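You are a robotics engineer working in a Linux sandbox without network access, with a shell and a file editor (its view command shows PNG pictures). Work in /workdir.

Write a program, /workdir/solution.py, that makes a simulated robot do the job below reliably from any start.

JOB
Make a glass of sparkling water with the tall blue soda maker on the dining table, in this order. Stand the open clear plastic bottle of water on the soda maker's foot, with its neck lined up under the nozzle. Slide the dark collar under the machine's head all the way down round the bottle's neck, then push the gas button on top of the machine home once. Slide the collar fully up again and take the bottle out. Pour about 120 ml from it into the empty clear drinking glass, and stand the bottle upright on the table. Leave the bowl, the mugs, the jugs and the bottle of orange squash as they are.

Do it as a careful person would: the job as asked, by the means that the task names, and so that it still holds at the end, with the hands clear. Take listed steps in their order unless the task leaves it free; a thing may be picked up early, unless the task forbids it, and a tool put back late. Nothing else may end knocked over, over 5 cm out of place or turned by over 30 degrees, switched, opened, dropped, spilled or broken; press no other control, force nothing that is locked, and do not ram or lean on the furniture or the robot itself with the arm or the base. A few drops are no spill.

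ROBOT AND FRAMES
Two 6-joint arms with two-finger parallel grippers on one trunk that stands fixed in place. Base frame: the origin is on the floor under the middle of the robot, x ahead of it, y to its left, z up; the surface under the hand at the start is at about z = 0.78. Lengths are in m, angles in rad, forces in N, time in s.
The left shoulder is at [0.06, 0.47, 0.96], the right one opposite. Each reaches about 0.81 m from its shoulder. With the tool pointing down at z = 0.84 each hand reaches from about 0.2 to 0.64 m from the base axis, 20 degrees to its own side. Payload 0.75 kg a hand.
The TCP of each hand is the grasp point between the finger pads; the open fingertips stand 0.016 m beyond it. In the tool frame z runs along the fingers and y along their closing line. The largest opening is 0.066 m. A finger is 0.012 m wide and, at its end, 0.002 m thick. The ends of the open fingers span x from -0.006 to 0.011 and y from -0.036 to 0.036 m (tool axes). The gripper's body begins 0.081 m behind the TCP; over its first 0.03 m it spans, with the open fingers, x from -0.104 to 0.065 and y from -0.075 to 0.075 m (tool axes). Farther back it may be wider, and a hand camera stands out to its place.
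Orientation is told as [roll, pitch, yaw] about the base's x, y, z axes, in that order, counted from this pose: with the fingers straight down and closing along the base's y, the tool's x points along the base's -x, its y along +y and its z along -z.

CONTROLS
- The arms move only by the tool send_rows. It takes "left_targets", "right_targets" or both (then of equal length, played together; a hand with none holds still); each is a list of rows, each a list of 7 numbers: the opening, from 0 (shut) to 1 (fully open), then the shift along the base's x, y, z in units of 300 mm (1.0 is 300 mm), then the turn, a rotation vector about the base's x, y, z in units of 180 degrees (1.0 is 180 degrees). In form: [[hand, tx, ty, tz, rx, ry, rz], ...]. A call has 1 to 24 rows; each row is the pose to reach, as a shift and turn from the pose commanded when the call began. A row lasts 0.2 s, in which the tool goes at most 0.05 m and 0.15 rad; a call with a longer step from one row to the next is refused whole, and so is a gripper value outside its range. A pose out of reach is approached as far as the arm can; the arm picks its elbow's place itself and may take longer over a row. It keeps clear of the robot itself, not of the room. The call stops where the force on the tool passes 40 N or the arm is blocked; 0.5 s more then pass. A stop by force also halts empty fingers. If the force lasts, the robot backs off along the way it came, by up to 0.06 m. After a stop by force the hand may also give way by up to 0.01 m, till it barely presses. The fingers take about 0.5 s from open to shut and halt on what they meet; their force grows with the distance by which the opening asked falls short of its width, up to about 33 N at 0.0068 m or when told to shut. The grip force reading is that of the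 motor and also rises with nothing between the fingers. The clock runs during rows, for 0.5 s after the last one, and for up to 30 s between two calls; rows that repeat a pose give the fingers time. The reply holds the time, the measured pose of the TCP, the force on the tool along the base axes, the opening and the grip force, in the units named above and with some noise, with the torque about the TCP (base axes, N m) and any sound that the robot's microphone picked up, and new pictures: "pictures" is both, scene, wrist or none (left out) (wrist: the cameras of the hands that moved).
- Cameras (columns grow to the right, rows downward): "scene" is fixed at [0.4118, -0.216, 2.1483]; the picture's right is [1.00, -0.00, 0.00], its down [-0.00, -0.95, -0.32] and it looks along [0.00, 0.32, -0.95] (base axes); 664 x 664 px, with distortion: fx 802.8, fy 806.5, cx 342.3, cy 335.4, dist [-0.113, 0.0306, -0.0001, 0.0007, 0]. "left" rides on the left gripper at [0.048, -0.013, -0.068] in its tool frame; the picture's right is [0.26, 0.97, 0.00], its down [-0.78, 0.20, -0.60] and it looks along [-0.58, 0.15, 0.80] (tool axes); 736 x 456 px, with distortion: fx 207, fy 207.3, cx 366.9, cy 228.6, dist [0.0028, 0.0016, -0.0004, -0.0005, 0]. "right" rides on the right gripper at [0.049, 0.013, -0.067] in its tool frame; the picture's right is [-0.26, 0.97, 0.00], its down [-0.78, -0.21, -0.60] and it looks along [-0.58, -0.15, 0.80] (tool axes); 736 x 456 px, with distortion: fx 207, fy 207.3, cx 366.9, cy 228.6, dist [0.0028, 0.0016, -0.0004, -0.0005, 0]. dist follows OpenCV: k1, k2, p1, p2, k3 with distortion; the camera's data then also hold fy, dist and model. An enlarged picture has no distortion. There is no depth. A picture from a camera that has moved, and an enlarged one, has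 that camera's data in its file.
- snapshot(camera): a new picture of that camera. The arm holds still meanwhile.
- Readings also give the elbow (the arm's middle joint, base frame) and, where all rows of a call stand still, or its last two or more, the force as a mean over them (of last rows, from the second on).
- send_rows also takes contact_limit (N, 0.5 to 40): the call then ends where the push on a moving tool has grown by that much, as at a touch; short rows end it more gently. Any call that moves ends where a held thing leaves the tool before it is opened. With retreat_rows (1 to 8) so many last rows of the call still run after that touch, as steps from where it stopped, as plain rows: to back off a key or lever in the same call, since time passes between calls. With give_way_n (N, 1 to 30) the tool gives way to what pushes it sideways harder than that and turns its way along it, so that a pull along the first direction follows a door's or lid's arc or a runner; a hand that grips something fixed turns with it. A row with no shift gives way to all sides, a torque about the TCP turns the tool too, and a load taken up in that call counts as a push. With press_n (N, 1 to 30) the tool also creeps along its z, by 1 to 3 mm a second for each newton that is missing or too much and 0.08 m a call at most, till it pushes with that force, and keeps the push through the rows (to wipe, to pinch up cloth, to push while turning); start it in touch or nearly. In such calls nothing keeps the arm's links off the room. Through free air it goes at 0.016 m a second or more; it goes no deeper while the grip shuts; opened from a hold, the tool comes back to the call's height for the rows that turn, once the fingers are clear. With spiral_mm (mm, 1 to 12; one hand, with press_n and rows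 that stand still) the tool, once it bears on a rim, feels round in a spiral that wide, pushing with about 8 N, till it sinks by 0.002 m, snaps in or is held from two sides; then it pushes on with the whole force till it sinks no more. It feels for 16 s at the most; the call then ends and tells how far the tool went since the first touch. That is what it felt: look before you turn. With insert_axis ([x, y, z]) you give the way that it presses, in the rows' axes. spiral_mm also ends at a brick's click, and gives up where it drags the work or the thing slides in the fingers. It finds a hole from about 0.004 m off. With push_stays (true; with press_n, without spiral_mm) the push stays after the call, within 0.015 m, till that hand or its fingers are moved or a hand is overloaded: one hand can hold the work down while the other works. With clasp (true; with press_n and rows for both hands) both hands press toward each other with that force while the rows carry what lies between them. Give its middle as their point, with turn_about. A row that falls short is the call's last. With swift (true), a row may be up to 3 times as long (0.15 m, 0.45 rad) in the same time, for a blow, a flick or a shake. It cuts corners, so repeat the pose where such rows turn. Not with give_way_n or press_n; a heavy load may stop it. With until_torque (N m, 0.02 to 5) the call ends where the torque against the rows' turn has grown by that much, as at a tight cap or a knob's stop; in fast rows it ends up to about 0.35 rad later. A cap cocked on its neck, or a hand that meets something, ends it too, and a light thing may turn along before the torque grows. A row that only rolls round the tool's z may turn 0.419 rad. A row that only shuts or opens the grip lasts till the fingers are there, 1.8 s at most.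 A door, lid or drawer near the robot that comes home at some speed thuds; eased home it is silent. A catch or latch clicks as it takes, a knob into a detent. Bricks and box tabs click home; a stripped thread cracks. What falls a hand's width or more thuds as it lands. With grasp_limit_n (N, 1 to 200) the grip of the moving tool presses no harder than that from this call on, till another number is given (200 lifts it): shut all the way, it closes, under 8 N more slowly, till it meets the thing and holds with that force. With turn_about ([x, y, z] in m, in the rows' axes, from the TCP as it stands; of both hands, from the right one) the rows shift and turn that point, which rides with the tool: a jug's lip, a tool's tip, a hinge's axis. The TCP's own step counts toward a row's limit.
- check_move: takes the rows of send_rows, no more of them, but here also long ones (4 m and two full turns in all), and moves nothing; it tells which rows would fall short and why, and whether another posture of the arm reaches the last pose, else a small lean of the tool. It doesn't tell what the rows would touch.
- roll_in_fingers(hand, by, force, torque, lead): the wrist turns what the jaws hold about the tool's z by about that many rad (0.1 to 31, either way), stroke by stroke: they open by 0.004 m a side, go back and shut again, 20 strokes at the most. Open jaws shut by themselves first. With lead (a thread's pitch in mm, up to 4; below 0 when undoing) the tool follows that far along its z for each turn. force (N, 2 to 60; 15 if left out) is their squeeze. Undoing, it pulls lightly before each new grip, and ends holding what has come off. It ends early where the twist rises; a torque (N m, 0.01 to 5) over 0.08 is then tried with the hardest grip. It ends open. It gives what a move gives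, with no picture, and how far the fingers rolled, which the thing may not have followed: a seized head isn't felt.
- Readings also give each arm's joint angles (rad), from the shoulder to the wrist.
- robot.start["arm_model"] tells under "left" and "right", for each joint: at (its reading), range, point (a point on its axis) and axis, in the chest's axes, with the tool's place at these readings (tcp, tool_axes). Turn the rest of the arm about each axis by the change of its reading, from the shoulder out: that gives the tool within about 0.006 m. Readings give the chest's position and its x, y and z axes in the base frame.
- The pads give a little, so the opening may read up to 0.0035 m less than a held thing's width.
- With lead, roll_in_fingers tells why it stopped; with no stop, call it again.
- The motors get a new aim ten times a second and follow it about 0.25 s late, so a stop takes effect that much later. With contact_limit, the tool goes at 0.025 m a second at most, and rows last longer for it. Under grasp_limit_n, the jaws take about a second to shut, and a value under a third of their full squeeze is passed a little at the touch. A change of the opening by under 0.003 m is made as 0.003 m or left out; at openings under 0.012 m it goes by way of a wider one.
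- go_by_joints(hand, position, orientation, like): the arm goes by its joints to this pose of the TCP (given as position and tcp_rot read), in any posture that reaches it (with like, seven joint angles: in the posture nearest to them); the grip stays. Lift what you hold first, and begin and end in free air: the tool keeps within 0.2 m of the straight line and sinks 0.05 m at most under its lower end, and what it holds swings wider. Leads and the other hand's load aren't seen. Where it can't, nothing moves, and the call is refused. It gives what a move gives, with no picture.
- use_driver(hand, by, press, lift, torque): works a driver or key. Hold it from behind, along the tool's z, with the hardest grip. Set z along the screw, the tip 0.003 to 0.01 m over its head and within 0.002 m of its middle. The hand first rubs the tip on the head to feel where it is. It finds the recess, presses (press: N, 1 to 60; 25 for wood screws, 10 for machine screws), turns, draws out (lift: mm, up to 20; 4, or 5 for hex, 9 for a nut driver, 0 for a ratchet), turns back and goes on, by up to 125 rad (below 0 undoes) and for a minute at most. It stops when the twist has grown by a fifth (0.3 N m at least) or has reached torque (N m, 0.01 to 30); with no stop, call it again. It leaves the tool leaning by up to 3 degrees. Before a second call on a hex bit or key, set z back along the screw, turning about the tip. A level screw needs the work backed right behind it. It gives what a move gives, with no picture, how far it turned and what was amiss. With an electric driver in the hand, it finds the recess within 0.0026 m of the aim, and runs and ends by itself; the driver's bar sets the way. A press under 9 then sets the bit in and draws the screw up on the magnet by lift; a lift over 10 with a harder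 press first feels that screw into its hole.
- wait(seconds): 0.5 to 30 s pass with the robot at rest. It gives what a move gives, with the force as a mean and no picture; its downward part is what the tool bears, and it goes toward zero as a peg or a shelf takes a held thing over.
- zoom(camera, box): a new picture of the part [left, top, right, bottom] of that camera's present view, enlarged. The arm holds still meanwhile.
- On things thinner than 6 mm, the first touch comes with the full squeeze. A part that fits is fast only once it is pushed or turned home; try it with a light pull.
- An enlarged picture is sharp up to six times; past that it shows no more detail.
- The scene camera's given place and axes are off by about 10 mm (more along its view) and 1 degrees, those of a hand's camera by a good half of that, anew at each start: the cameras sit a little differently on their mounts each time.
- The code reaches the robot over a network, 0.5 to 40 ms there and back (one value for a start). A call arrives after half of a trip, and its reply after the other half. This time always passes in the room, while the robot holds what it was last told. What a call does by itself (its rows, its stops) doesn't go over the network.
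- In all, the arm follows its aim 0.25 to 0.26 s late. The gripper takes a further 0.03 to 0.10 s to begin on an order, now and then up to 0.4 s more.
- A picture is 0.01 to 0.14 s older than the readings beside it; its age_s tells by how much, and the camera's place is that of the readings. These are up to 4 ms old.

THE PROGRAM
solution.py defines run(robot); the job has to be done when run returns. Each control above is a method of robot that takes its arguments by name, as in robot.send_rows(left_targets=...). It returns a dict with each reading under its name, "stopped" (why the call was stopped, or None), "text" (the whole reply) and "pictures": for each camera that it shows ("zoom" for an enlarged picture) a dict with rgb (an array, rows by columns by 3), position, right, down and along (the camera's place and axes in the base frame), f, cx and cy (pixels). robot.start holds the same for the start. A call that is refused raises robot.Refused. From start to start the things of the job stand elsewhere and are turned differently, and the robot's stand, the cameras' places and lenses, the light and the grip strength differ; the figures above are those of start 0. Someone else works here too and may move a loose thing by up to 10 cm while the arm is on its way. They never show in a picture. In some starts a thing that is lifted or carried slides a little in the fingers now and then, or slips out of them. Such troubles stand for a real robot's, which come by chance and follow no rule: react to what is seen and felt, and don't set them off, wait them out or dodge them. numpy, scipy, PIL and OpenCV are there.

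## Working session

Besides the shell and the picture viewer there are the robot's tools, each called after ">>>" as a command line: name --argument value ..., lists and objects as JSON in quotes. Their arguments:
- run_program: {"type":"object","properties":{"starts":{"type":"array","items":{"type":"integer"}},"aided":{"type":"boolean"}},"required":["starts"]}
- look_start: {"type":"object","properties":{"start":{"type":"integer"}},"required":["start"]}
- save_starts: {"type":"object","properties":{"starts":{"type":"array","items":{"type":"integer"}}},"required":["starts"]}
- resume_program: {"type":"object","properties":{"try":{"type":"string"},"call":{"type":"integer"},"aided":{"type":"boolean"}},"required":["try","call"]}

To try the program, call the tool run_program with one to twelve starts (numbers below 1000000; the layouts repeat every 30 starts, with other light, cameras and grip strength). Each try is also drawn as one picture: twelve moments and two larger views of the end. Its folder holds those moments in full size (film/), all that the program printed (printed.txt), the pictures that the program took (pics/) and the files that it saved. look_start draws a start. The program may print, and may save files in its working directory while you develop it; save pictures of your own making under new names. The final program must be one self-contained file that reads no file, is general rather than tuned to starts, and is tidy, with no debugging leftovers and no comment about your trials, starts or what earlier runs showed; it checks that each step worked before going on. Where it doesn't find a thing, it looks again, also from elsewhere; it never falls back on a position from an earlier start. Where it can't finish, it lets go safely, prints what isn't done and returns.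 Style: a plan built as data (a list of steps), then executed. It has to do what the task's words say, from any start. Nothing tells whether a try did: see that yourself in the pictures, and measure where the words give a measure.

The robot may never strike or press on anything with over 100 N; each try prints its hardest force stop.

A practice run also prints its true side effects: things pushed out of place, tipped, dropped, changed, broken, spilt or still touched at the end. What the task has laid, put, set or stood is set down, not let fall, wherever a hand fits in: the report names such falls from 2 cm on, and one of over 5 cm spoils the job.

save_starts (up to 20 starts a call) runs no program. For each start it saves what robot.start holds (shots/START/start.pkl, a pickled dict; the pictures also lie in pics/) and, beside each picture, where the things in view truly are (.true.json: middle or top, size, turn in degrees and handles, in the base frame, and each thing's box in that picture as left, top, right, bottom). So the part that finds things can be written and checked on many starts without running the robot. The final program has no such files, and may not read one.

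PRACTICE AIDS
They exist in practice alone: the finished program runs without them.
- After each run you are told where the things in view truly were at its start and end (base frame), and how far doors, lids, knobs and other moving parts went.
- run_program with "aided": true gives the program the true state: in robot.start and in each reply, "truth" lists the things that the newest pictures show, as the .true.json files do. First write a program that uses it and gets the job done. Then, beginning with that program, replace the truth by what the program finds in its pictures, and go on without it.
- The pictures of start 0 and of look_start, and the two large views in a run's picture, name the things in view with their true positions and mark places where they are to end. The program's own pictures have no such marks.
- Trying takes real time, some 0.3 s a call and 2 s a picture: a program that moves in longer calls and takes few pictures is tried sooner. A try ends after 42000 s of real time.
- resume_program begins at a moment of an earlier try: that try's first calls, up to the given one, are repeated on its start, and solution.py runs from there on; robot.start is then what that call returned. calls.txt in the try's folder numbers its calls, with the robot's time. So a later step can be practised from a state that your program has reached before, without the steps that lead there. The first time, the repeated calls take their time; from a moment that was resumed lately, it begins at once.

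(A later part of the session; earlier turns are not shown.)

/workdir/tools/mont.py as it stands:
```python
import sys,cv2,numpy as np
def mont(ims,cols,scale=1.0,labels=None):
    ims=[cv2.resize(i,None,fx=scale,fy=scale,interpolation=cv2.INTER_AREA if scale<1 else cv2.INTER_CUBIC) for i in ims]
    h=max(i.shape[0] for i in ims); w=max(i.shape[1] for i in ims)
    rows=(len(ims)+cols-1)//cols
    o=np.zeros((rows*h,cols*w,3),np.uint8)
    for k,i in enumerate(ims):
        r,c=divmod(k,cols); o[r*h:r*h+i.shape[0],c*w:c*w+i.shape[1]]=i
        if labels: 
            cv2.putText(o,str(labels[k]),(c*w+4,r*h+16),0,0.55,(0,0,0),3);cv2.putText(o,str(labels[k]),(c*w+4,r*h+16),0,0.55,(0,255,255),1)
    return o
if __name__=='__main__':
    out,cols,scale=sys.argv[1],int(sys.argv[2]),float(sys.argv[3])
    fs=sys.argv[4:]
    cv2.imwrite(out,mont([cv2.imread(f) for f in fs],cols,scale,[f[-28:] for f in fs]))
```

View /workdir/view/scenes0.png

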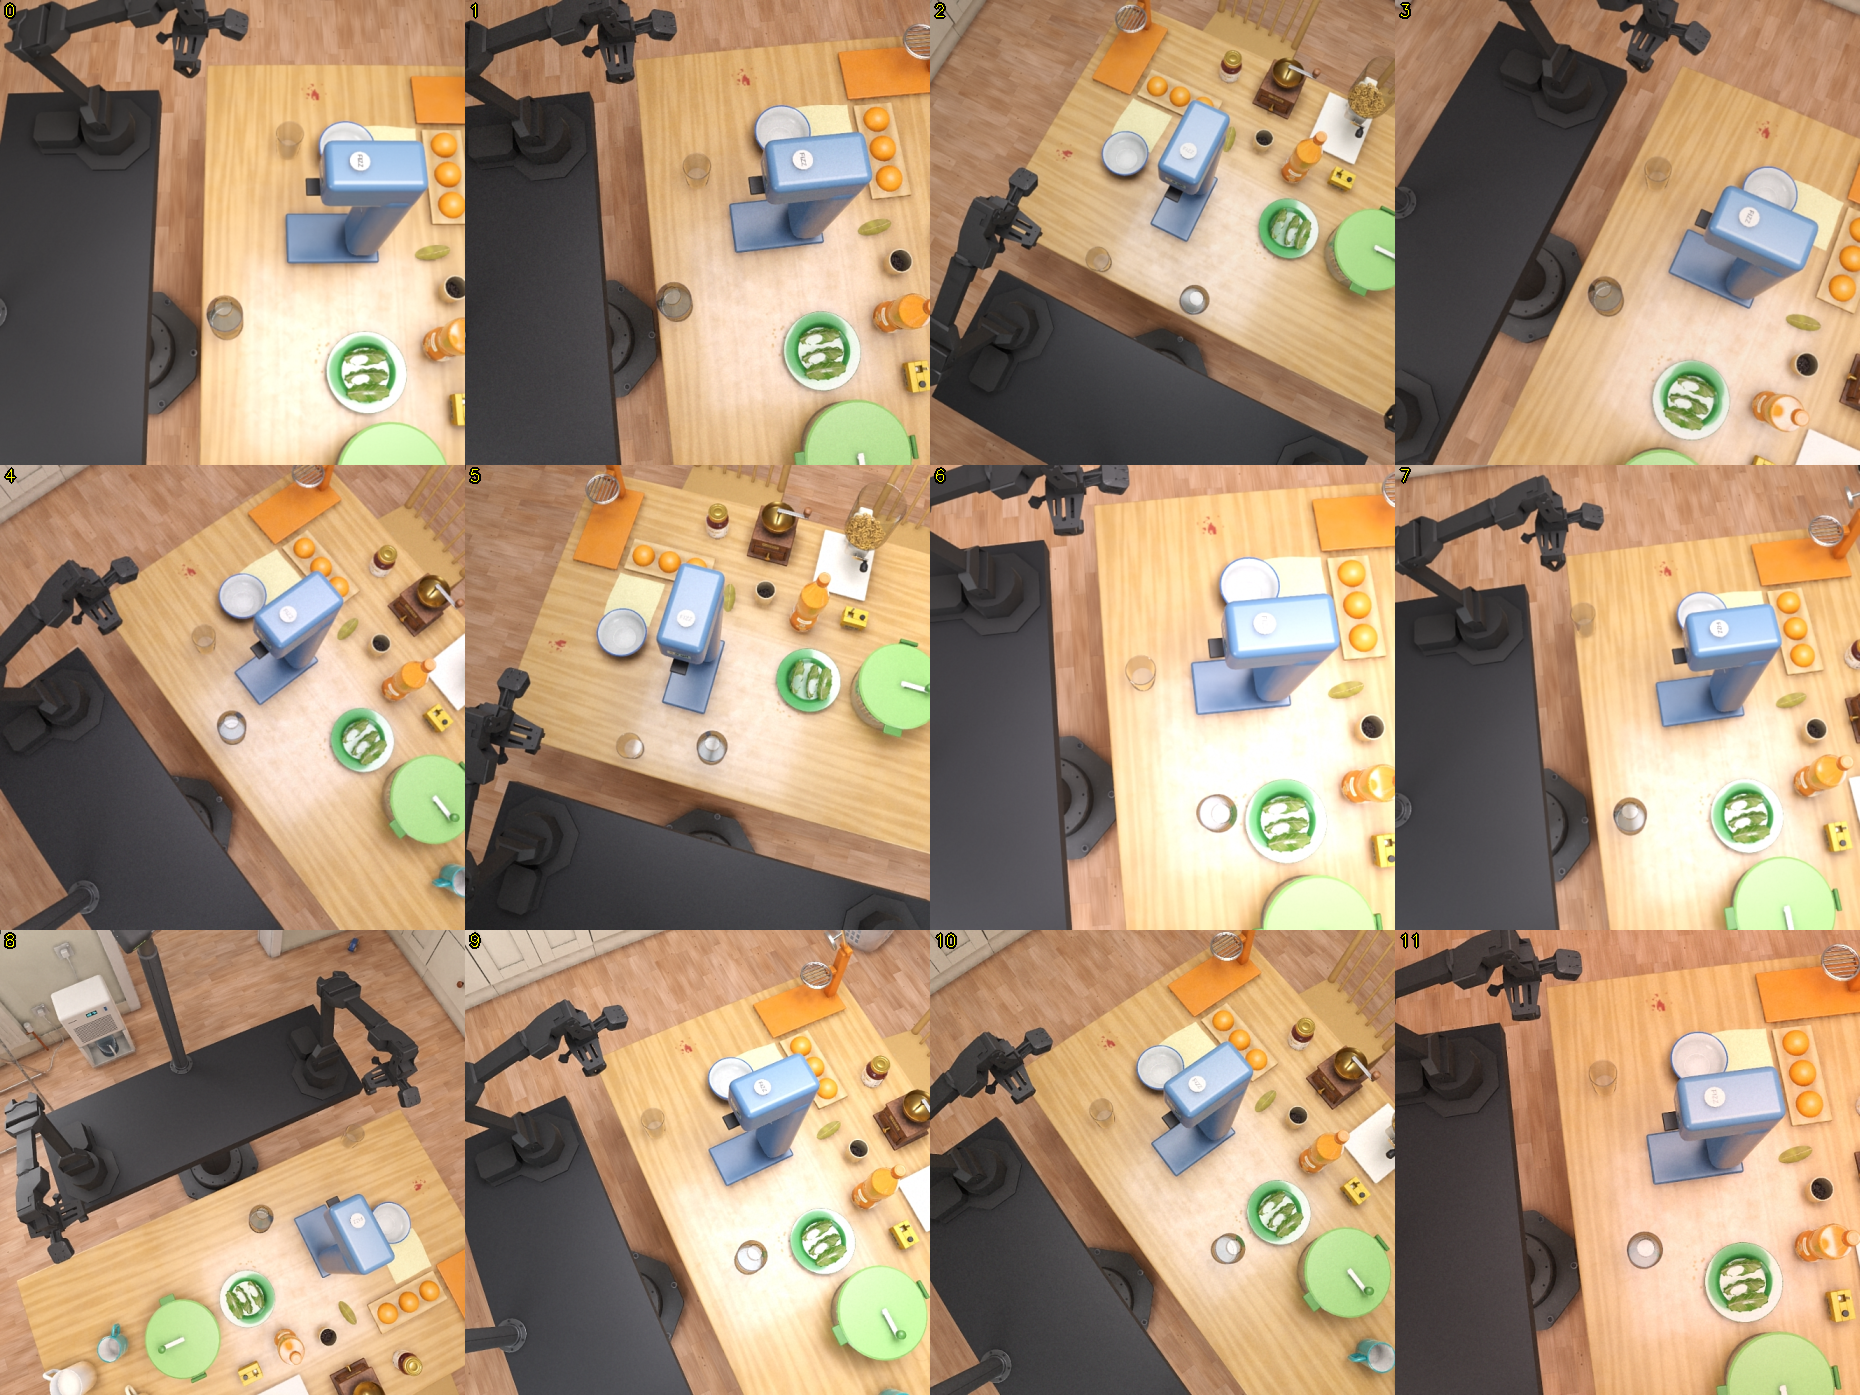

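```bash
cd /workdir; cat > tools/kin.py <<'E'
import numpy as np, pickle
from scipy.spatial.transform import Rotation as Rot
R0=np.diag([-1.,1.,-1.])
def rpy2R(a): return Rot.from_euler('xyz',a).as_matrix()@R0
def R2rpy(R): return Rot.from_matrix(R@R0).as_euler('xyz')
def rv(v): return Rot.from_rotvec(v).as_matrix()
class Kin:
    def __init__(s,m,chest=(0,0,0.96)):
        s.at=np.array(m['at']); s.pt=np.array(m['point'])+chest; s.ax=np.array(m['axis']); s.rng=np.array(m['range'])
        s.tcp=np.array(m['tcp'])+chest; s.R=np.array(m['tool_axes']).T
        u,_,v=np.linalg.svd(s.R); s.R=u@v
    def fk(s,q,full=False):
        R=np.eye(3); t=np.zeros(3); P=[];A=[]
        for i in range(7):
            P.append(R@s.pt[i]+t); A.append(R@s.ax[i])
            if i==2: continue
            a=s.ax[i]/np.linalg.norm(s.ax[i]); Ri=rv(a*(q[i]-s.at[i]))
            t=R@(s.pt[i]-Ri@s.pt[i])+t; R=R@Ri
        if full: return R@s.tcp+t,R@s.R,np.array(P),np.array(A)
        return R@s.tcp+t,R@s.R
    def jac(s,q):
        p,R,P,A=s.fk(q,True)
        return np.vstack([np.cross(A,p-P).T,A.T])
    def ik(s,p,R,q0):
        q=np.array(q0,float)
        for it in range(200):
            pp,RR=s.fk(q); e=np.r_[p-pp,Rot.from_matrix(R@RR.T).as_rotvec()*0.3]
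            if np.linalg.norm(e)<1e-5: break
            J=s.jac(q); J[3:]*=0.3
            d=J.T@np.linalg.solve(J@J.T+1e-4*np.eye(6),e)
            n=np.abs(d).max()
            if n>0.3: d*=0.3/n
            q=np.clip(q+d,s.rng[:,0],s.rng[:,1])
        return q,np.linalg.norm(e)
def tool(yaw,down=0.,roll=0.):
    "tool z along heading yaw, dipped by down; roll 0: hand camera underneath"
    return rv([0,0,yaw])@rv([0,down-np.pi/2,0])@R0@rv([0,0,roll])
def load(s=0):
    d=pickle.load(open(f'/workdir/shots/{s}/start.pkl','rb'))
    return Kin(d['arm_model']['left']),Kin(d['arm_model']['right'])
E
cat > solution.py <<'E'
import numpy as np, pickle, cv2
from scipy.spatial.transform import Rotation as Rot
R0=np.diag([-1.,1.,-1.])
def rpy2R(a): return Rot.from_euler('xyz',a).as_matrix()@R0
def R2rpy(R): return Rot.from_matrix(R@R0).as_euler('xyz')
def rv(v): return Rot.from_rotvec(v).as_matrix()
def tool(yaw,down=0.,roll=0.):
    return rv([0,0,yaw])@rv([0,down-np.pi/2,0])@R0@rv([0,0,roll])
class Arm:
    def __init__(s,robot,side):
        s.r=robot; s.side=side; s.p=np.array(robot.start[side+'_position']); s.R=rpy2R(robot.start[side+'_tcp_rot']); s.g=1.
    def go(s,p,R,**kw):
        p=np.array(p,float); w=Rot.from_matrix(R@s.R.T).as_rotvec(); d=p-s.p
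        n=int(max(np.linalg.norm(d)/0.03,np.linalg.norm(w)/0.12))+1
        while n>0:
            k=min(n,22)
            rows=[[s.g,*(d*(i+1)/n/0.3),*(w*(i+1)/n/np.pi)] for i in range(k)]
            rows+=[rows[-1]]*2
            r=s.r.send_rows(**{s.side+'_targets':rows},**kw)
            s.p=s.p+d*k/n; s.R=rv(w*k/n)@s.R; d=p-s.p; w=Rot.from_matrix(R@s.R.T).as_rotvec(); n-=k
        print(r['text']); print('cmd',s.p,R2rpy(s.R))
        return r
def run(robot):
    L=Arm(robot,'left'); Rr=Arm(robot,'right')
    d=np.radians
    robot.zoom(camera='scene',box=[270,400,380,510])
    robot.zoom(camera='scene',box=[360,150,470,260])
    robot.zoom(camera='scene',box=[400,170,620,390])
    Rr.go([0.30,-0.30,1.05],tool(d(50),d(30)))
    Rr.go([0.30,-0.22,0.93],tool(d(55),d(30)))
    print(robot.snapshot(camera='right')['text'])
    z=robot.zoom(camera='right',box=[250,50,600,400]); print(z['text']); print({k:(v if k!='rgb' else v.shape) for k,v in z['pictures']['zoom'].items()})
    L.go([0.33,0.30,1.10],tool(d(-25),d(30)))
    L.go([0.38,0.25,1.02],tool(d(-25),d(25)))
    robot.snapshot(camera='left')
    robot.zoom(camera='left',box=[200,50,550,400])
    robot.snapshot(camera='scene')
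    L.go([0.28,0.18,0.96],tool(d(-60),d(25)))
    robot.snapshot(camera='left')
    robot.zoom(camera='left',box=[200,50,550,400])
    robot.snapshot(camera='scene')
E
```

```text
(no output)
```

>>> run_program --starts '[0]' --aided true

```text
start 0: the program ran to its end; ended at 12 s after 16 calls; force stops 0; side effects: none; picture: runs/003_start0/film.png
truly, at the start (base frame, m): soda bottle middle [0.362, -0.013, 0.894], turned 2.0 degrees; soda maker's seat top [0.59, 0.2, 0.795], turned -90.0 degrees; soda maker collar middle [0.585, 0.2, 1.15], slid to 0.0006 (shut 0.0, open 0.095); soda maker gas button middle [0.61, 0.2, 1.236], slid to -0.0 (shut 0.0, open 0.004); juice glass middle [0.521, 0.448, 0.828], turned 114.0 degrees; dining table top [0.44, -0.08, 0.78], turned 90.0 degrees
truly, at the end (base frame, m): soda bottle middle [0.362, -0.013, 0.894], turned 2.0 degrees; soda maker's seat top [0.59, 0.2, 0.795], turned -90.0 degrees; soda maker collar middle [0.585, 0.2, 1.15], slid to 0.0006 (shut 0.0, open 0.095); soda maker gas button middle [0.61, 0.2, 1.236], slid to -0.0 (shut 0.0, open 0.004); juice glass middle [0.521, 0.448, 0.828], turned 114.0 degrees; dining table top [0.44, -0.08, 0.78], turned 90.0 degrees; soda maker middle [0.625, 0.2, 1.006], turned -90.0 degrees; wet lettuce leaf middle [0.69, -0.176, 0.794], turned -89.0 degrees; wet lettuce leaf middle [0.689, -0.137, 0.792], turned -80.0 degrees; green side plate middle [0.69, -0.13, 0.792], turned 90.0 degrees; wet lettuce leaf middle [0.689, -0.092, 0.792], turned -82.0 degrees; salad spinner lid middle [0.708, -0.36, 0.909], turned to -0.0 degrees (shut 0.0, open 105.0); salad spinner basket middle [0.71, -0.36, 0.828], turned to -0.0 degrees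 (shut 0.0, open 360.0); salad spinner crank middle [0.71, -0.405, 0.942], turned to -0.0 degrees (shut 0.0, open 360.0); salad spinner middle [0.718, -0.36, 0.844], turned -90.0 degrees; breakfast bowl middle [0.67, 0.43, 0.81], turned 90.0 degrees
truly, parts that move: soda maker collar slides from 0 (shut) to 95 (open) mm: 0.6 at the start, 0.6 to 0.6 on the way, 0.6 at the end; soda maker gas button slides from 0 (shut) to 4 (open) mm: -0 at the start, -0 to -0 on the way, -0 at the end; salad spinner lid turns from 0 (shut) to 105 (open) degrees: -0 at the start, -0 to -0 on the way, -0 at the end; salad spinner crank turns from 0 (shut) to 360 (open) degrees: -0 at the start, -0 to -0 on the way, -0 at the end; salad spinner basket turns from 0 (shut) to 360 (open) degrees: -0 at the start, -0 to -0 on the way, -0 at the end
0529, 0.567, 1.2269]
right_position: [0.3003, -0.2202, 0.933]
right_tcp_rot: [-0.01, -1.052, 0.972]
right_ft_force: [-2.1, 1.4, 5.5]
right_mean force: [-3.6, 1.4, 6.52]
right_ft_torque: [-0.21, 0.14, -0.18]
right_opening: 0.066
right_grasp_force: 0.1
right_joint angles: [0.654, -0.232, 0.0, 2.695, 2.477, 0.436, -2.684]
right_elbow: [0.0511, -0.4772, 1.2661]
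left joints allow a turn about the tool's z of: [3.665, -2.443]
chest position: [0.0001, 0.0002, 0.96]
chest axes: [[1.0, 0.0, 0.0], [0.0, 1.0, 0.0], [0.0, 0.0, 1.0]]
cmd [0.33 0.3  1.1 ] [-2.22044605e-16 -1.04719755e+00 -4.36332313e-01]
clock: 10.2
left_position: [0.3794, 0.2498, 1.0228]
left_tcp_rot: [-0.003, -1.141, -0.436]
left_ft_force: [1.4, 0.7, 4.9]
left_mean force: [3.16, 0.53, 4.74]
left_ft_torque: [-0.11, 0.23, -0.21]
left_opening: 0.066
left_grasp_force: 0.0
left_joint angles: [0.744, -0.344, 0.0, 2.464, -1.916, 0.293, 2.061]
left_elbow: [0.0268, 0.4998, 1.2631]
right_position: [0.3001, -0.2203, 0.9327]
right_tcp_rot: [-0.011, -1.051, 0.971]
right_ft_force: [-2.5, 1.1, 5.7]
right_mean force: [-3.23, 1.21, 5.5]
right_ft_torque: [-0.23, 0.14, -0.18]
right_opening: 0.066
right_grasp_force: 0.0
right_joint angles: [0.654, -0.232, 0.0, 2.695, 2.477, 0.436, -2.684]
right_elbow: [0.0511, -0.4772, 1.2661]
left joints allow a turn about the tool's z of: [5.061, -0.873]
chest position: [0.0001, 0.0002, 0.96]
chest axes: [[1.0, 0.0, 0.0], [0.0, 1.0, 0.0], [0.0, 0.0, 1.0]]
cmd [0.38 0.25 1.02] [ 0.         -1.13446401 -0.43633231]
clock: 11.7
left_position: [0.3201, 0.2077, 0.9886]
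left_tcp_rot: [0.021, -1.145, -0.798]
left_ft_force: [1.2, -1.5, 9.6]
left_ft_torque: [0.27, 0.42, -0.02]
left_opening: 0.066
left_grasp_force: 0.0
left_joint angles: [0.803, -0.339, 0.0, 2.602, -3.044, 0.267, 3.049]
left_elbow: [0.0299, 0.501, 1.2631]
left hand out of reach, approached as far as the arm can: row 4 (row 4: joint 4, 6 at its end (1 is at the shoulder); short by 0.01 m and 0.052 rad)
right_position: [0.3, -0.2204, 0.9325]
right_tcp_rot: [-0.011, -1.051, 0.971]
right_ft_force: [-2.8, 2.2, 5.9]
right_ft_torque: [-0.19, 0.11, -0.11]
right_opening: 0.066
right_grasp_force: 0.0
right_joint angles: [0.654, -0.232, 0.0, 2.695, 2.477, 0.436, -2.684]
right_elbow: [0.0511, -0.4772, 1.2661]
left joints allow a turn about the tool's z of: [6.109, 0.0]
chest position: [0.0001, 0.0002, 0.96]
chest axes: [[1.0, 0.0, 0.0], [0.0, 1.0, 0.0], [0.0, 0.0, 1.0]]
cmd [0.28 0.18 0.96] [ 1.11022302e-16 -1.13446401e+00 -1.04719755e+00]
```

```bash
cd /workdir; ls -R runs/003_start0; cat runs/003_start0/calls.txt; head -60 runs/003_start0/printed.txt; grep -a zoom runs/003_start0/printed.txt; cat runs/003_start0/pics/001*.json
```

```text
runs/003_start0:
calls.txt
film
film.png
pics
printed.txt
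solution.py

runs/003_start0/film:
00_0s.png
01_0s.png
02_5s.png
03_5s.png
04_5s.png
05_10s.png
06_10s.png
07_12s.png
08_12s.png
09_12s.png
10_12s.png
11_12s.png

runs/003_start0/pics:
000_left.json
000_left.png
000_right.json
000_right.png
000_scene.json
000_scene.png
001_zoom.json
001_zoom.png
002_zoom.json
002_zoom.png
003_zoom.json
003_zoom.png
007_right.json
007_right.png
008_zoom.json
008_zoom.png
011_left.json
011_left.png
012_zoom.json
012_zoom.png
013_scene.json
013_scene.png
015_left.json
015_left.png
016_zoom.json
016_zoom.png
017_scene.json
017_scene.png
1 0.1 s zoom
2 0.1 s zoom
3 0.1 s zoom
4 3.5 s send_rows
5 5.4 s send_rows
6 5.5 s snapshot
7 5.5 s zoom
8 8.5 s send_rows
9 10.2 s send_rows
10 10.2 s snapshot
11 10.3 s zoom
12 10.3 s snapshot
13 11.7 s send_rows
14 11.7 s snapshot
15 11.8 s zoom
16 11.8 s snapshot
clock: 3.5
left_position: [0.3005, 0.4703, 1.1574]
left_tcp_rot: [-0.002, 0.009, -0.001]
left_ft_force: [-0.9, -0.2, -0.9]
left_mean force: [-0.5, -0.11, -1.12]
left_ft_torque: [0.0, -0.24, -0.03]
left_opening: 0.066
left_grasp_force: 0.1
left_joint angles: [-0.002, -0.335, 0.0, 1.587, 0.002, 1.901, -0.003]
left_elbow: [0.018, 0.47, 1.263]
right_position: [0.2987, -0.3003, 1.0541]
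right_tcp_rot: [-0.011, -1.059, 0.89]
right_ft_force: [-0.3, -0.4, 8.5]
right_mean force: [-0.54, -2.34, 7.14]
right_ft_torque: [-0.09, 0.06, 0.22]
right_opening: 0.066
right_grasp_force: 0.1
right_joint angles: [0.274, -0.745, 0.0, 2.548, 1.009, 0.625, -1.243]
right_elbow: [-0.094, -0.513, 1.2211]
right joints allow a turn about the tool's z of: [4.189, -1.745]
chest position: [0.0001, 0.0002, 0.96]
chest axes: [[1.0, 0.0, 0.0], [0.0, 1.0, 0.0], [0.0, 0.0, 1.0]]
cmd [ 0.3  -0.3   1.05] [ 5.55111512e-16 -1.04719755e+00  8.72664626e-01]
clock: 5.4
left_position: [0.3005, 0.4703, 1.1575]
left_tcp_rot: [0.0, 0.009, -0.001]
left_ft_force: [-1.3, -0.7, -1.0]
left_mean force: [-0.77, 0.15, -0.98]
left_ft_torque: [-0.06, -0.25, -0.01]
left_opening: 0.066
left_grasp_force: 0.1
left_joint angles: [-0.002, -0.335, 0.0, 1.587, 0.002, 1.901, -0.003]
left_elbow: [0.018, 0.47, 1.263]
right_position: [0.3008, -0.2199, 0.9341]
right_tcp_rot: [-0.009, -1.054, 0.969]
right_ft_force: [-2.4, 2.1, 8.1]
right_mean force: [0.68, 1.41, 7.05]
right_ft_torque: [-0.25, 0.15, -0.17]
right_opening: 0.066
right_grasp_force: 0.1
right_joint angles: [0.654, -0.234, 0.0, 2.693, 2.48, 0.435, -2.686]
right_elbow: [0.0511, -0.4772, 1.2661]
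right joints allow a turn about the tool's z of: [5.76, -0.349]
chest position: [0.0001, 0.0002, 0.96]
chest axes: [[1.0, 0.0, 0.0], [0.0, 1.0, 0.0], [0.0, 0.0, 1.0]]
cmd [ 0.3  -0.22  0.93] [ 1.66533454e-16 -1.04719755e+00  9.59931089e-01]
taken
1.30 times; it has an f, cx and cy of its own
{'position': array([ 0.2429, -0.2796,  0.9249]), 'right': array([-0.7204,  0.6588,  0.2168]), 'down': array([ 0.0858, -0.2255,  0.9704]), 'along': array([0.6882, 0.7177, 0.1059]), 'f': 270.0, 'cx': 292.6, 'cy': 231.5, 'age_s': 0.044, 'rgb': (454, 736, 3)}
clock: 8.5
left_position: [0.3306, 0.3004, 1.1002]
left_tcp_rot: [0.007, -1.047, -0.438]
left_ft_force: [3.7, -2.3, 9.1]
left_mean force: [4.38, -3.27, 7.31]
left_ft_torque: [0.21, 0.36, 0.26]
left_opening: 0.066
left_grasp_force: 0.2
left_joint angles: [0.71, -0.705, 0.0, 2.365, -0.513, 0.51, 0.595]
left_elbow: [-0.0529, 0.567, 1.2269]
right_position: [0.3003, -0.2202, 0.933]
{"position": [0.4118, -0.216, 2.1483], "right": [1.0, -0.0041, 0.0], "down": [-0.0039, -0.9478, -0.3189], "along": [0.0013, 0.3189, -0.9478], "f": 4818.5, "cx": 436.5, "cy": -386.1, "age_s": 0.086}
```

View /workdir/runs/003_start0/film.png

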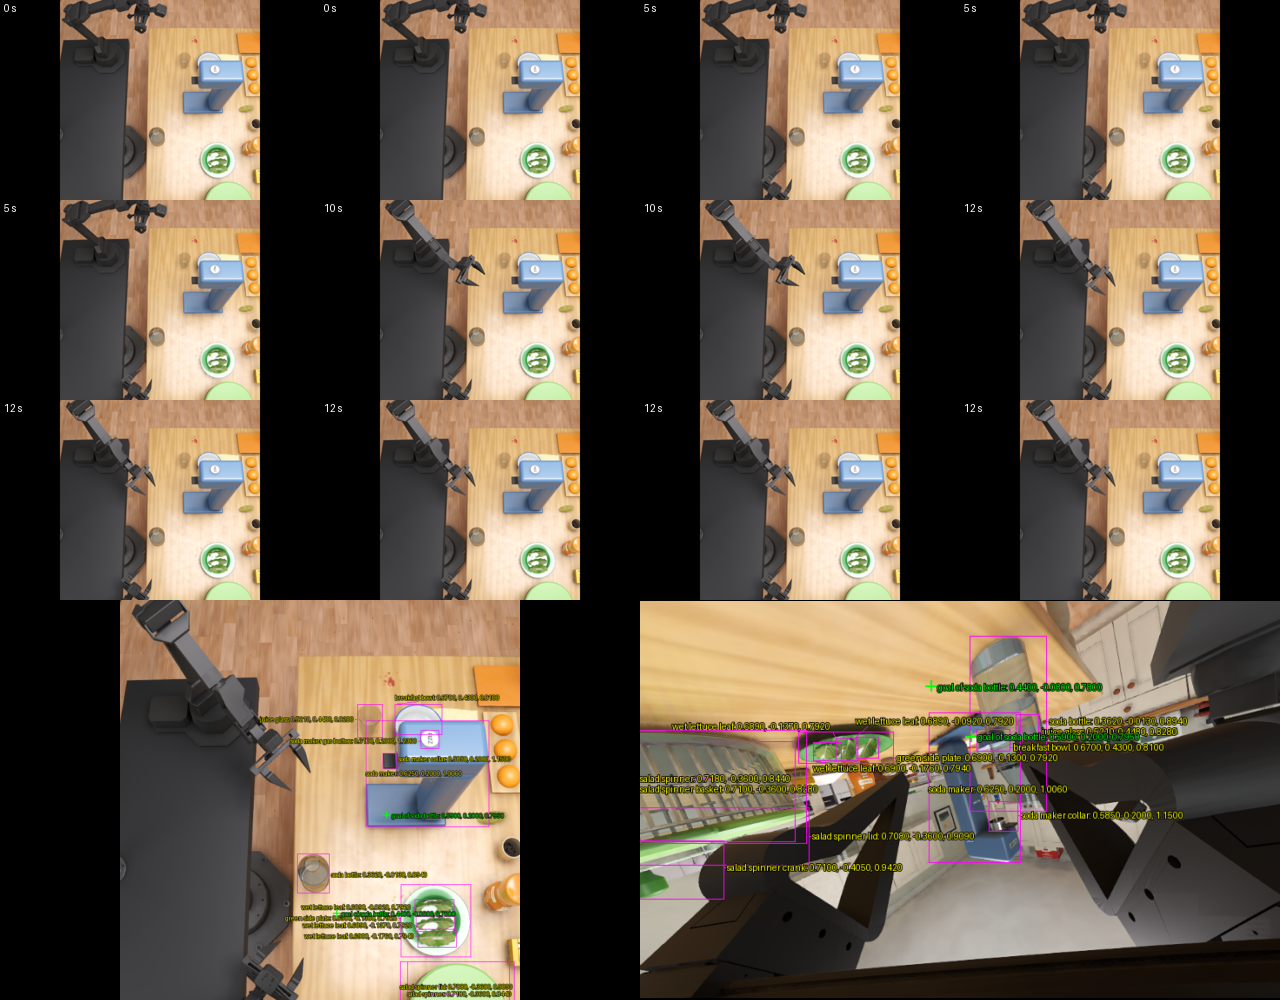

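```bash
cd /workdir; python3 - <<'E'
import sys; sys.path.insert(0,'tools')
from mont import *
P='runs/003_start0/pics/'
cv2.imwrite('view/a.png',mont([cv2.imread(P+f) for f in('001_zoom.png','002_zoom.png','003_zoom.png')],3,1))
cv2.imwrite('view/b.png',mont([cv2.imread(P+f)[::-1,::-1] for f in('008_zoom.png','012_zoom.png','016_zoom.png','015_left.png')],2,1.3))
E
```

```text
(no output)
```

View /workdir/view/a.png

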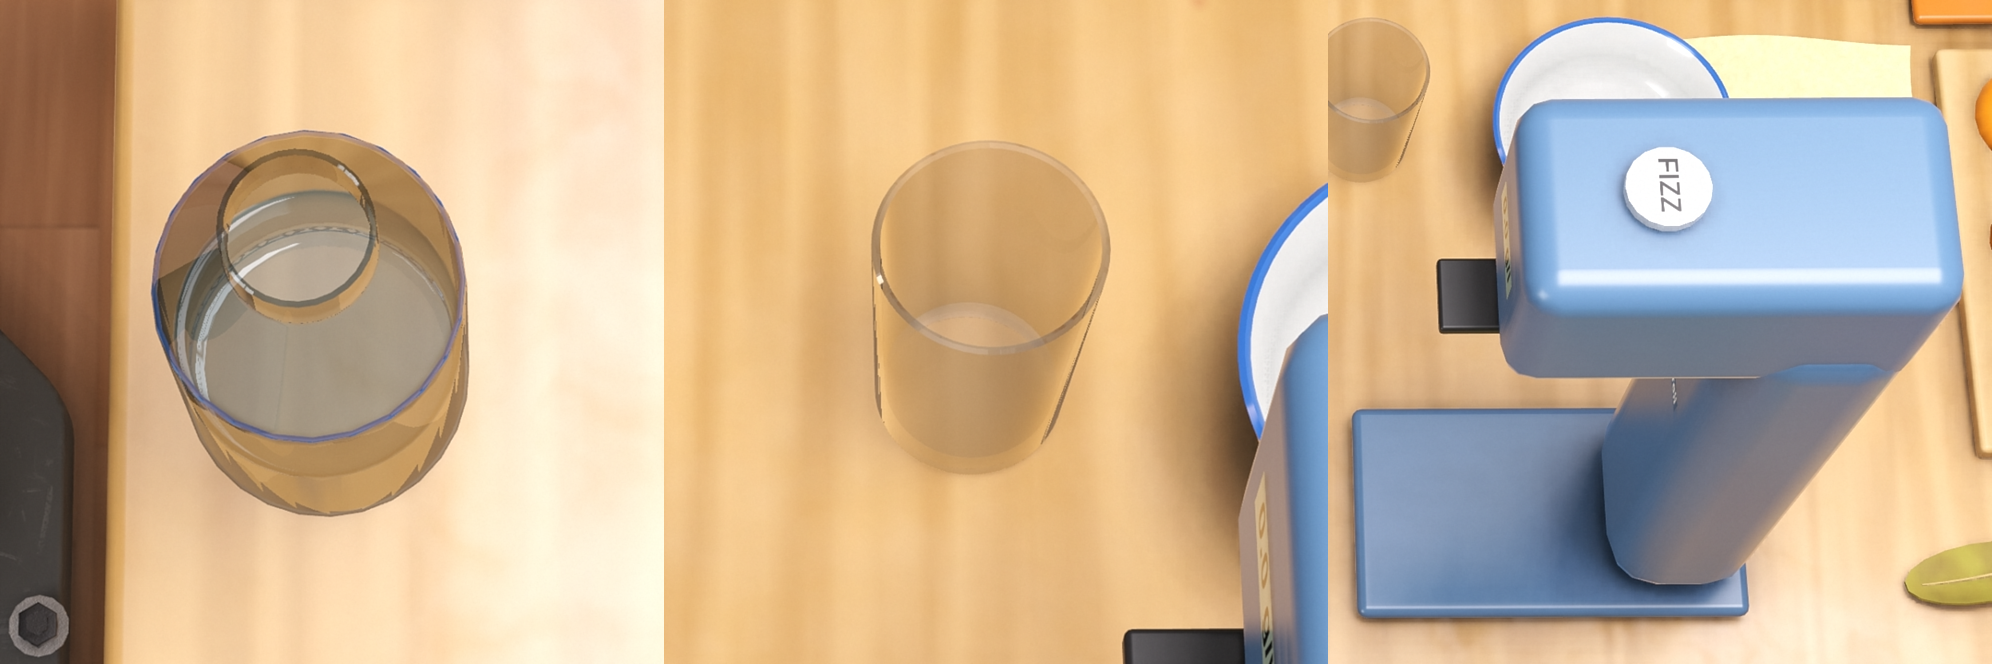

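View /workdir/view/b.png

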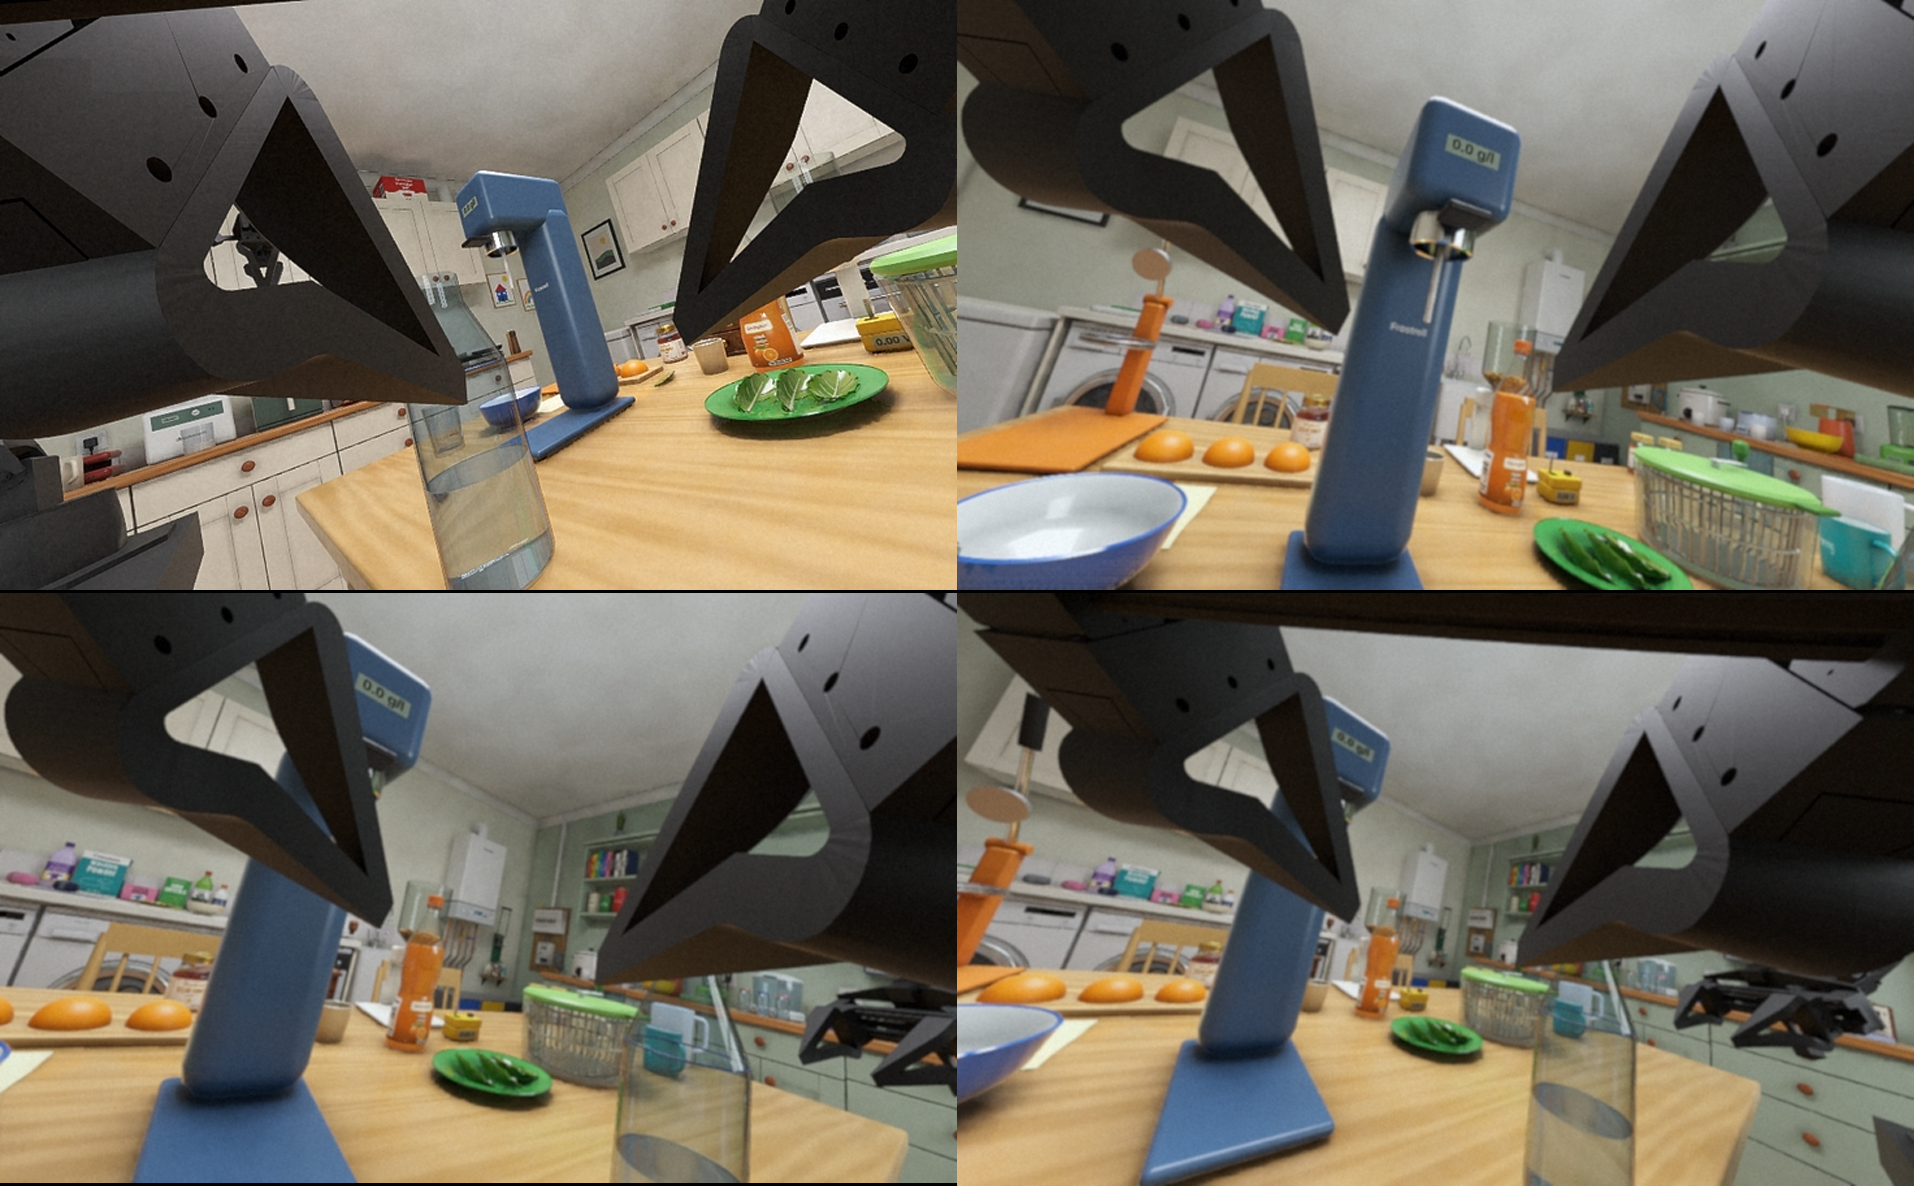

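```bash
cd /workdir; mkdir -p parts; cat > parts/dev0.py <<'E'
import numpy as np, pickle, cv2
from scipy.spatial.transform import Rotation as Rot
R0=np.diag([-1.,1.,-1.])
d=np.radians
def rpy2R(a): return Rot.from_euler('xyz',a).as_matrix()@R0
def R2rpy(R): return Rot.from_matrix(R@R0).as_euler('xyz')
def rv(v): return Rot.from_rotvec(v).as_matrix()
def tool(yaw,down=0.,roll=0.):
    return rv([0,0,yaw])@rv([0,down-np.pi/2,0])@R0@rv([0,0,roll])
class Kin:
    def __init__(s,m,chest=(0,0,0.96)):
        s.at=np.array(m['at']); s.pt=np.array(m['point'])+chest; s.ax=np.array(m['axis']); s.rng=np.array(m['range'])
        s.tcp=np.array(m['tcp'])+chest; s.R=np.array(m['tool_axes']).T
        u,_,v=np.linalg.svd(s.R); s.R=u@v
    def fk(s,q,full=False):
        R=np.eye(3); t=np.zeros(3); P=[];A=[]
        for i in range(7):
            P.append(R@s.pt[i]+t); A.append(R@s.ax[i])
            if i==2: continue
            a=s.ax[i]/np.linalg.norm(s.ax[i]); Ri=rv(a*(q[i]-s.at[i]))
            t=R@(s.pt[i]-Ri@s.pt[i])+t; R=R@Ri
        if full: return R@s.tcp+t,R@s.R,np.array(P),np.array(A)
        return R@s.tcp+t,R@s.R
    def jac(s,q):
        p,R,P,A=s.fk(q,True)
        return np.vstack([np.cross(A,p-P).T,A.T])
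    def ik(s,p,R,q0):
        q=np.array(q0,float)
        for it in range(200):
            pp,RR=s.fk(q); e=np.r_[p-pp,Rot.from_matrix(R@RR.T).as_rotvec()*0.3]
            if np.linalg.norm(e)<1e-5: break
            J=s.jac(q); J[3:]*=0.3
            dq=J.T@np.linalg.solve(J@J.T+1e-4*np.eye(6),e)
            n=np.abs(dq).max()
            if n>0.3: dq*=0.3/n
            q=np.clip(q+dq,s.rng[:,0],s.rng[:,1])
        return q,np.linalg.norm(e)
CAM={'left':np.array([0.048,-0.013,-0.068]),'right':np.array([0.049,0.013,-0.067])}
class Arm:
    def __init__(s,robot,side):
        s.r=robot; s.side=side; s.p=np.array(robot.start[side+'_position']); s.R=rpy2R(robot.start[side+'_tcp_rot']); s.g=1.
        s.last=robot.start
        if 'arm_model' in robot.start: s.kin=Kin(robot.start['arm_model'][side])
    def show(s,r,tag=''):
        s.last=r; k=s.side
        R=rpy2R(r[k+'_tcp_rot'])
        extra=[l for l in r['text'].split('\n') if not l.startswith(('left_','right_','chest','clock','left joints','right joints'))]
        print(tag,k,'t',r['clock'],'pos',r[k+'_position'],'err',np.round((r[k+'_position']-s.p)*1000,1),'rerr',np.round(np.degrees(Rot.from_matrix(R@s.R.T).as_rotvec()),2),
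          'F',r.get(k+'_mean force',r[k+'_ft_force']),'T',r[k+'_ft_torque'],'op',r[k+'_opening'],r[k+'_grasp_force'],'q',r[k+'_joint angles'],r['stopped'],extra)
    def go(s,p,R=None,v=0.03,w=0.12,hold=2,g=None,**kw):
        if R is None: R=s.R
        if g is not None: s.g=g
        wm=w
        p=np.array(p,float); w=Rot.from_matrix(R@s.R.T).as_rotvec(); dd=p-s.p
        n=int(max(np.linalg.norm(dd)/v,np.linalg.norm(w)/wm))+1
        while n>0:
            k=min(n,24-hold)
            rows=[[s.g,*(dd*(i+1)/n/0.3),*(w*(i+1)/n/np.pi)] for i in range(k)]
            if k==n: rows+=[rows[-1]]*hold
            r=s.r.send_rows(**{s.side+'_targets':rows},**kw)
            s.p=s.p+dd*k/n; s.R=rv(w*k/n)@s.R; dd=p-s.p; w=Rot.from_matrix(R@s.R.T).as_rotvec(); n-=k
            if r['stopped']:
                s.show(r,'STOP'); s.p=np.array(r[s.side+'_position']); s.R=rpy2R(r[s.side+'_tcp_rot']); return r
        s.show(r)
        return r
    def jump(s,p,R,like):
        r=s.r.go_by_joints(hand=s.side,position=list(map(float,p)),orientation=list(map(float,R2rpy(R))),like=list(map(float,like)))
        s.p=np.array(p,float); s.R=R; s.show(r,'jump'); return r
    def level(s,p,yaw,down=0.):
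        R=tool(yaw,down); sg=-1 if s.side=='left' else 1
        q,e=s.kin.ik(np.array(p),R,[sg*yaw,0,0,2.2,0,-0.7,0]); print('ik',q.round(2),e)
        return s.jump(p,R,q)
def proj(pic,P):
    q=(np.array(P)-pic['position']); z=q@pic['along']
    return np.stack([pic['cx']+pic['f']*(q@pic['right'])/z,pic['cy']+pic.get('fy',pic['f'])*(q@pic['down'])/z],-1)
def zoom_at(robot,name,pic,P,k):
    u,v=proj(pic,P); H,W=pic['rgb'].shape[:2]; w=W/k/2; h=H/k/2
    u=np.clip(u,w,W-w); v=np.clip(v,h,H-h)
    return robot.zoom(camera=name,box=[float(u-w),float(v-h),float(u+w),float(v+h)])
def truth(r,name):
    for t in r['truth']:
        if t['name']==name: return t
E
cat parts/dev0.py - > solution.py <<'E'
def run(robot):
    L=Arm(robot,'left'); Rr=Arm(robot,'right')
    print(robot.start['truth'])
    B=np.array(truth(robot.start,'soda bottle')['centre'])
    Rr.level([0.36,-0.25,1.06],d(70))
    Rr.go([0.36,-0.17,0.90],tool(d(90)))
    r=robot.snapshot(camera='right'); pic=r['pictures']['right']; print(r['truth'])
    zoom_at(robot,'right',pic,B+[0,0,0.085],3)
    zoom_at(robot,'right',pic,B+[0,0,0.1],6)
    Rr.go([0.36,-0.17,1.07],tool(d(90)))
    Rr.go([0.59,-0.05,1.08],tool(d(80)))
    r=robot.snapshot(camera='right'); pic=r['pictures']['right']; print(r['truth'])
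    zoom_at(robot,'right',pic,[0.58,0.2,1.12],3)
    zoom_at(robot,'right',pic,[0.57,0.2,1.11],6)
    L.level([0.36,0.33,1.10],d(-25))
    L.go([0.42,0.2,1.10],tool(0))
    r=robot.snapshot(camera='left'); pic=r['pictures']['left']; print(r['truth'])
    zoom_at(robot,'left',pic,[0.56,0.2,1.12],3)
    zoom_at(robot,'left',pic,[0.56,0.2,1.11],6)
    r=robot.snapshot(camera='right'); pic=r['pictures']['right']
    zoom_at(robot,'right',pic,[0.35,0.2,1.12],2.5)
    r=robot.snapshot(camera='scene'); pic=r['pictures']['scene']
    zoom_at(robot,'scene',pic,[0.37,0.2,1.12],3)
    L.go([0.42,0.2,1.10],tool(0),g=0.,hold=4)
    r=robot.snapshot(camera='left')
    r=robot.snapshot(camera='right'); pic=r['pictures']['right']
    zoom_at(robot,'right',pic,[0.38,0.2,1.10],5)
    r=robot.snapshot(camera='scene'); pic=r['pictures']['scene']
    zoom_at(robot,'scene',pic,[0.37,0.2,1.12],5)
E
```

```text
(no output)
```

>>> run_program --starts '[0]' --aided true

```text
start 0: the program ran to its end; ended at 20 s after 25 calls; force stops 0; side effects: none; picture: runs/004_start0/film.png
truly, at the start (base frame, m): soda bottle middle [0.362, -0.013, 0.894], turned 2.0 degrees; soda maker's seat top [0.59, 0.2, 0.795], turned -90.0 degrees; soda maker collar middle [0.585, 0.2, 1.15], slid to 0.0006 (shut 0.0, open 0.095); soda maker gas button middle [0.61, 0.2, 1.236], slid to -0.0 (shut 0.0, open 0.004); juice glass middle [0.521, 0.448, 0.828], turned 114.0 degrees; dining table top [0.44, -0.08, 0.78], turned 90.0 degrees
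truly, at the end (base frame, m): soda bottle middle [0.362, -0.013, 0.894], turned 2.0 degrees; soda maker's seat top [0.59, 0.2, 0.795], turned -90.0 degrees; soda maker collar middle [0.585, 0.2, 1.15], slid to 0.0006 (shut 0.0, open 0.095); soda maker gas button middle [0.61, 0.2, 1.236], slid to -0.0 (shut 0.0, open 0.004); juice glass middle [0.521, 0.448, 0.828], turned 114.0 degrees; dining table top [0.44, -0.08, 0.78], turned 90.0 degrees; soda maker middle [0.625, 0.2, 1.006], turned -90.0 degrees; lid middle [0.87, -0.07, 1.058], turned -90.0 degrees; wet lettuce leaf middle [0.689, -0.092, 0.792], turned -82.0 degrees; wet lettuce leaf middle [0.689, -0.137, 0.792], turned -80.0 degrees; green side plate middle [0.69, -0.13, 0.792], turned 90.0 degrees; wet lettuce leaf middle [0.69, -0.176, 0.794], turned -89.0 degrees; bottle of squash middle [0.87, -0.07, 0.921], turned -90.0 degrees; salad spinner lid middle [0.708, -0.36, 0.909], turned to -0.0 degrees (shut 0.0, open 105.0); salad spinner middle [0.718, -0.36, 0.844], turned -90.0 degrees; cup of coffee beans middle [0.91, 0.06, 0.81], turned 90.0 degrees
truly, parts that move: soda maker collar slides from 0 (shut) to 95 (open) mm: 0.6 at the start, 0.6 to 0.6 on the way, 0.6 at the end; soda maker gas button slides from 0 (shut) to 4 (open) mm: -0 at the start, -0 to -0 on the way, -0 at the end; salad spinner lid turns from 0 (shut) to 105 (open) degrees: -0 at the start, -0 to -0 on the way, -0 at the end; salad spinner crank turns from 0 (shut) to 360 (open) degrees: -0 at the start, -0 to -0 on the way, -0 at the end; salad spinner basket turns from 0 (shut) to 360 (open) degrees: -0 at the start, -0 to -0 on the way, -0 at the end
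894], 'size': [0.08, 0.078, 0.228], 'yaw': 2.0, 'tilt': 0, 'foot_top_z': [0.78, 1.008]}, {'name': "soda maker's seat", 'top': [0.59, 0.2, 0.795], 'size': [0.084, 0.084], 'yaw': -90.0}, {'name': 'soda maker collar', 'centre': [0.585, 0.2, 1.15], 'handles': [[0.538, 0.2, 1.122]], 'moves': 'slides', 'axis': [0.0, 0.0, -1.0], 'now': 0.0006, 'shut_open': [0.0, 0.095]}, {'name': 'soda maker gas button', 'centre': [0.61, 0.2, 1.236], 'handles': [[0.61, 0.2, 1.239]], 'moves': 'slides', 'axis': [0.0, 0.0, -1.0], 'now': -0.0, 'shut_open': [0.0, 0.004]}, {'name': 'juice glass', 'centre': [0.521, 0.448, 0.828], 'size': [0.07, 0.068, 0.095], 'yaw': 114.0, 'tilt': 0, 'foot_top_z': [0.78, 0.875]}, {'name': 'dining table', 'top': [0.44, -0.08, 0.78], 'size': [1.4, 0.24], 'yaw': 90.0}, {'name': 'soda maker', 'centre': [0.625, 0.2, 1.006], 'size': [0.13, 0.23, 0.452], 'yaw': -90.0, 'tilt': 0, 'foot_top_z': [0.78, 1.232]}, {'name': 'lid', 'centre': [0.87, -0.07, 1.058], 'size': [0.032, 0.032, 0.016], 'yaw': -90.0, 'tilt': 0, 'foot_top_z': [1.05, 1.066]}, {'name': 'wet lettuce leaf', 'centre': [0.689, -0.092, 0.792], 'size': [0.042, 0.098, 0.018], 'yaw': -82.0, 'tilt': 38, 'foot_top_z': [0.765, 0.819]}, {'name': 'wet lettuce leaf', 'centre': [0.689, -0.137, 0.792], 'size': [0.042, 0.098, 0.018], 'yaw': -80.0, 'tilt': 38, 'foot_top_z': [0.765, 0.819]}, {'name': 'green side plate', 'centre': [0.69, -0.13, 0.792], 'size': [0.19, 0.19, 0.024], 'yaw': 90.0, 'tilt': 0, 'foot_top_z': [0.78, 0.804]}, {'name': 'wet lettuce leaf', 'centre': [0.69, -0.176, 0.794], 'size': [0.042, 0.098, 0.018], 'yaw': -89.0, 'tilt': 13, 'foot_top_z': [0.78, 0.808]}, {'name': 'bottle of squash', 'centre': [0.87, -0.07, 0.921], 'size': [0.078, 0.078, 0.283], 'yaw': -90.0, 'tilt': 0, 'foot_top_z': [0.78, 1.063]}, {'name':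 'salad spinner lid', 'centre': [0.708, -0.36, 0.909], 'handles': [[0.58, -0.36, 0.909]], 'moves': 'turns', 'axis': [0.0, 1.0, 0.0], 'pivot': [0.836, -0.36, 0.909], 'now': -0.0, 'shut_open': [0.0, 105.0]}, {'name': 'salad spinner', 'centre': [0.718, -0.36, 0.844], 'size': [0.236, 0.247, 0.128], 'yaw': -90.0, 'tilt': 0, 'foot_top_z': [0.78, 0.908]}, {'name': 'cup of coffee beans', 'centre': [0.91, 0.06, 0.81], 'size': [0.06, 0.058, 0.06], 'yaw': 90.0, 'tilt': 0, 'foot_top_z': [0.78, 0.84]}]
 left t 19.4 pos [0.4191, 0.2018, 1.0934] err [-0.9  1.8 -6.6] rerr [0.93 0.75 0.17] F [-6.13, 10.15, -2.18] T [0.02, -0.28, 0.19] op 0.0 26.0 q [1.035, 0.005, 0.0, 2.143, 1.272, -1.122, -0.946] None []
```

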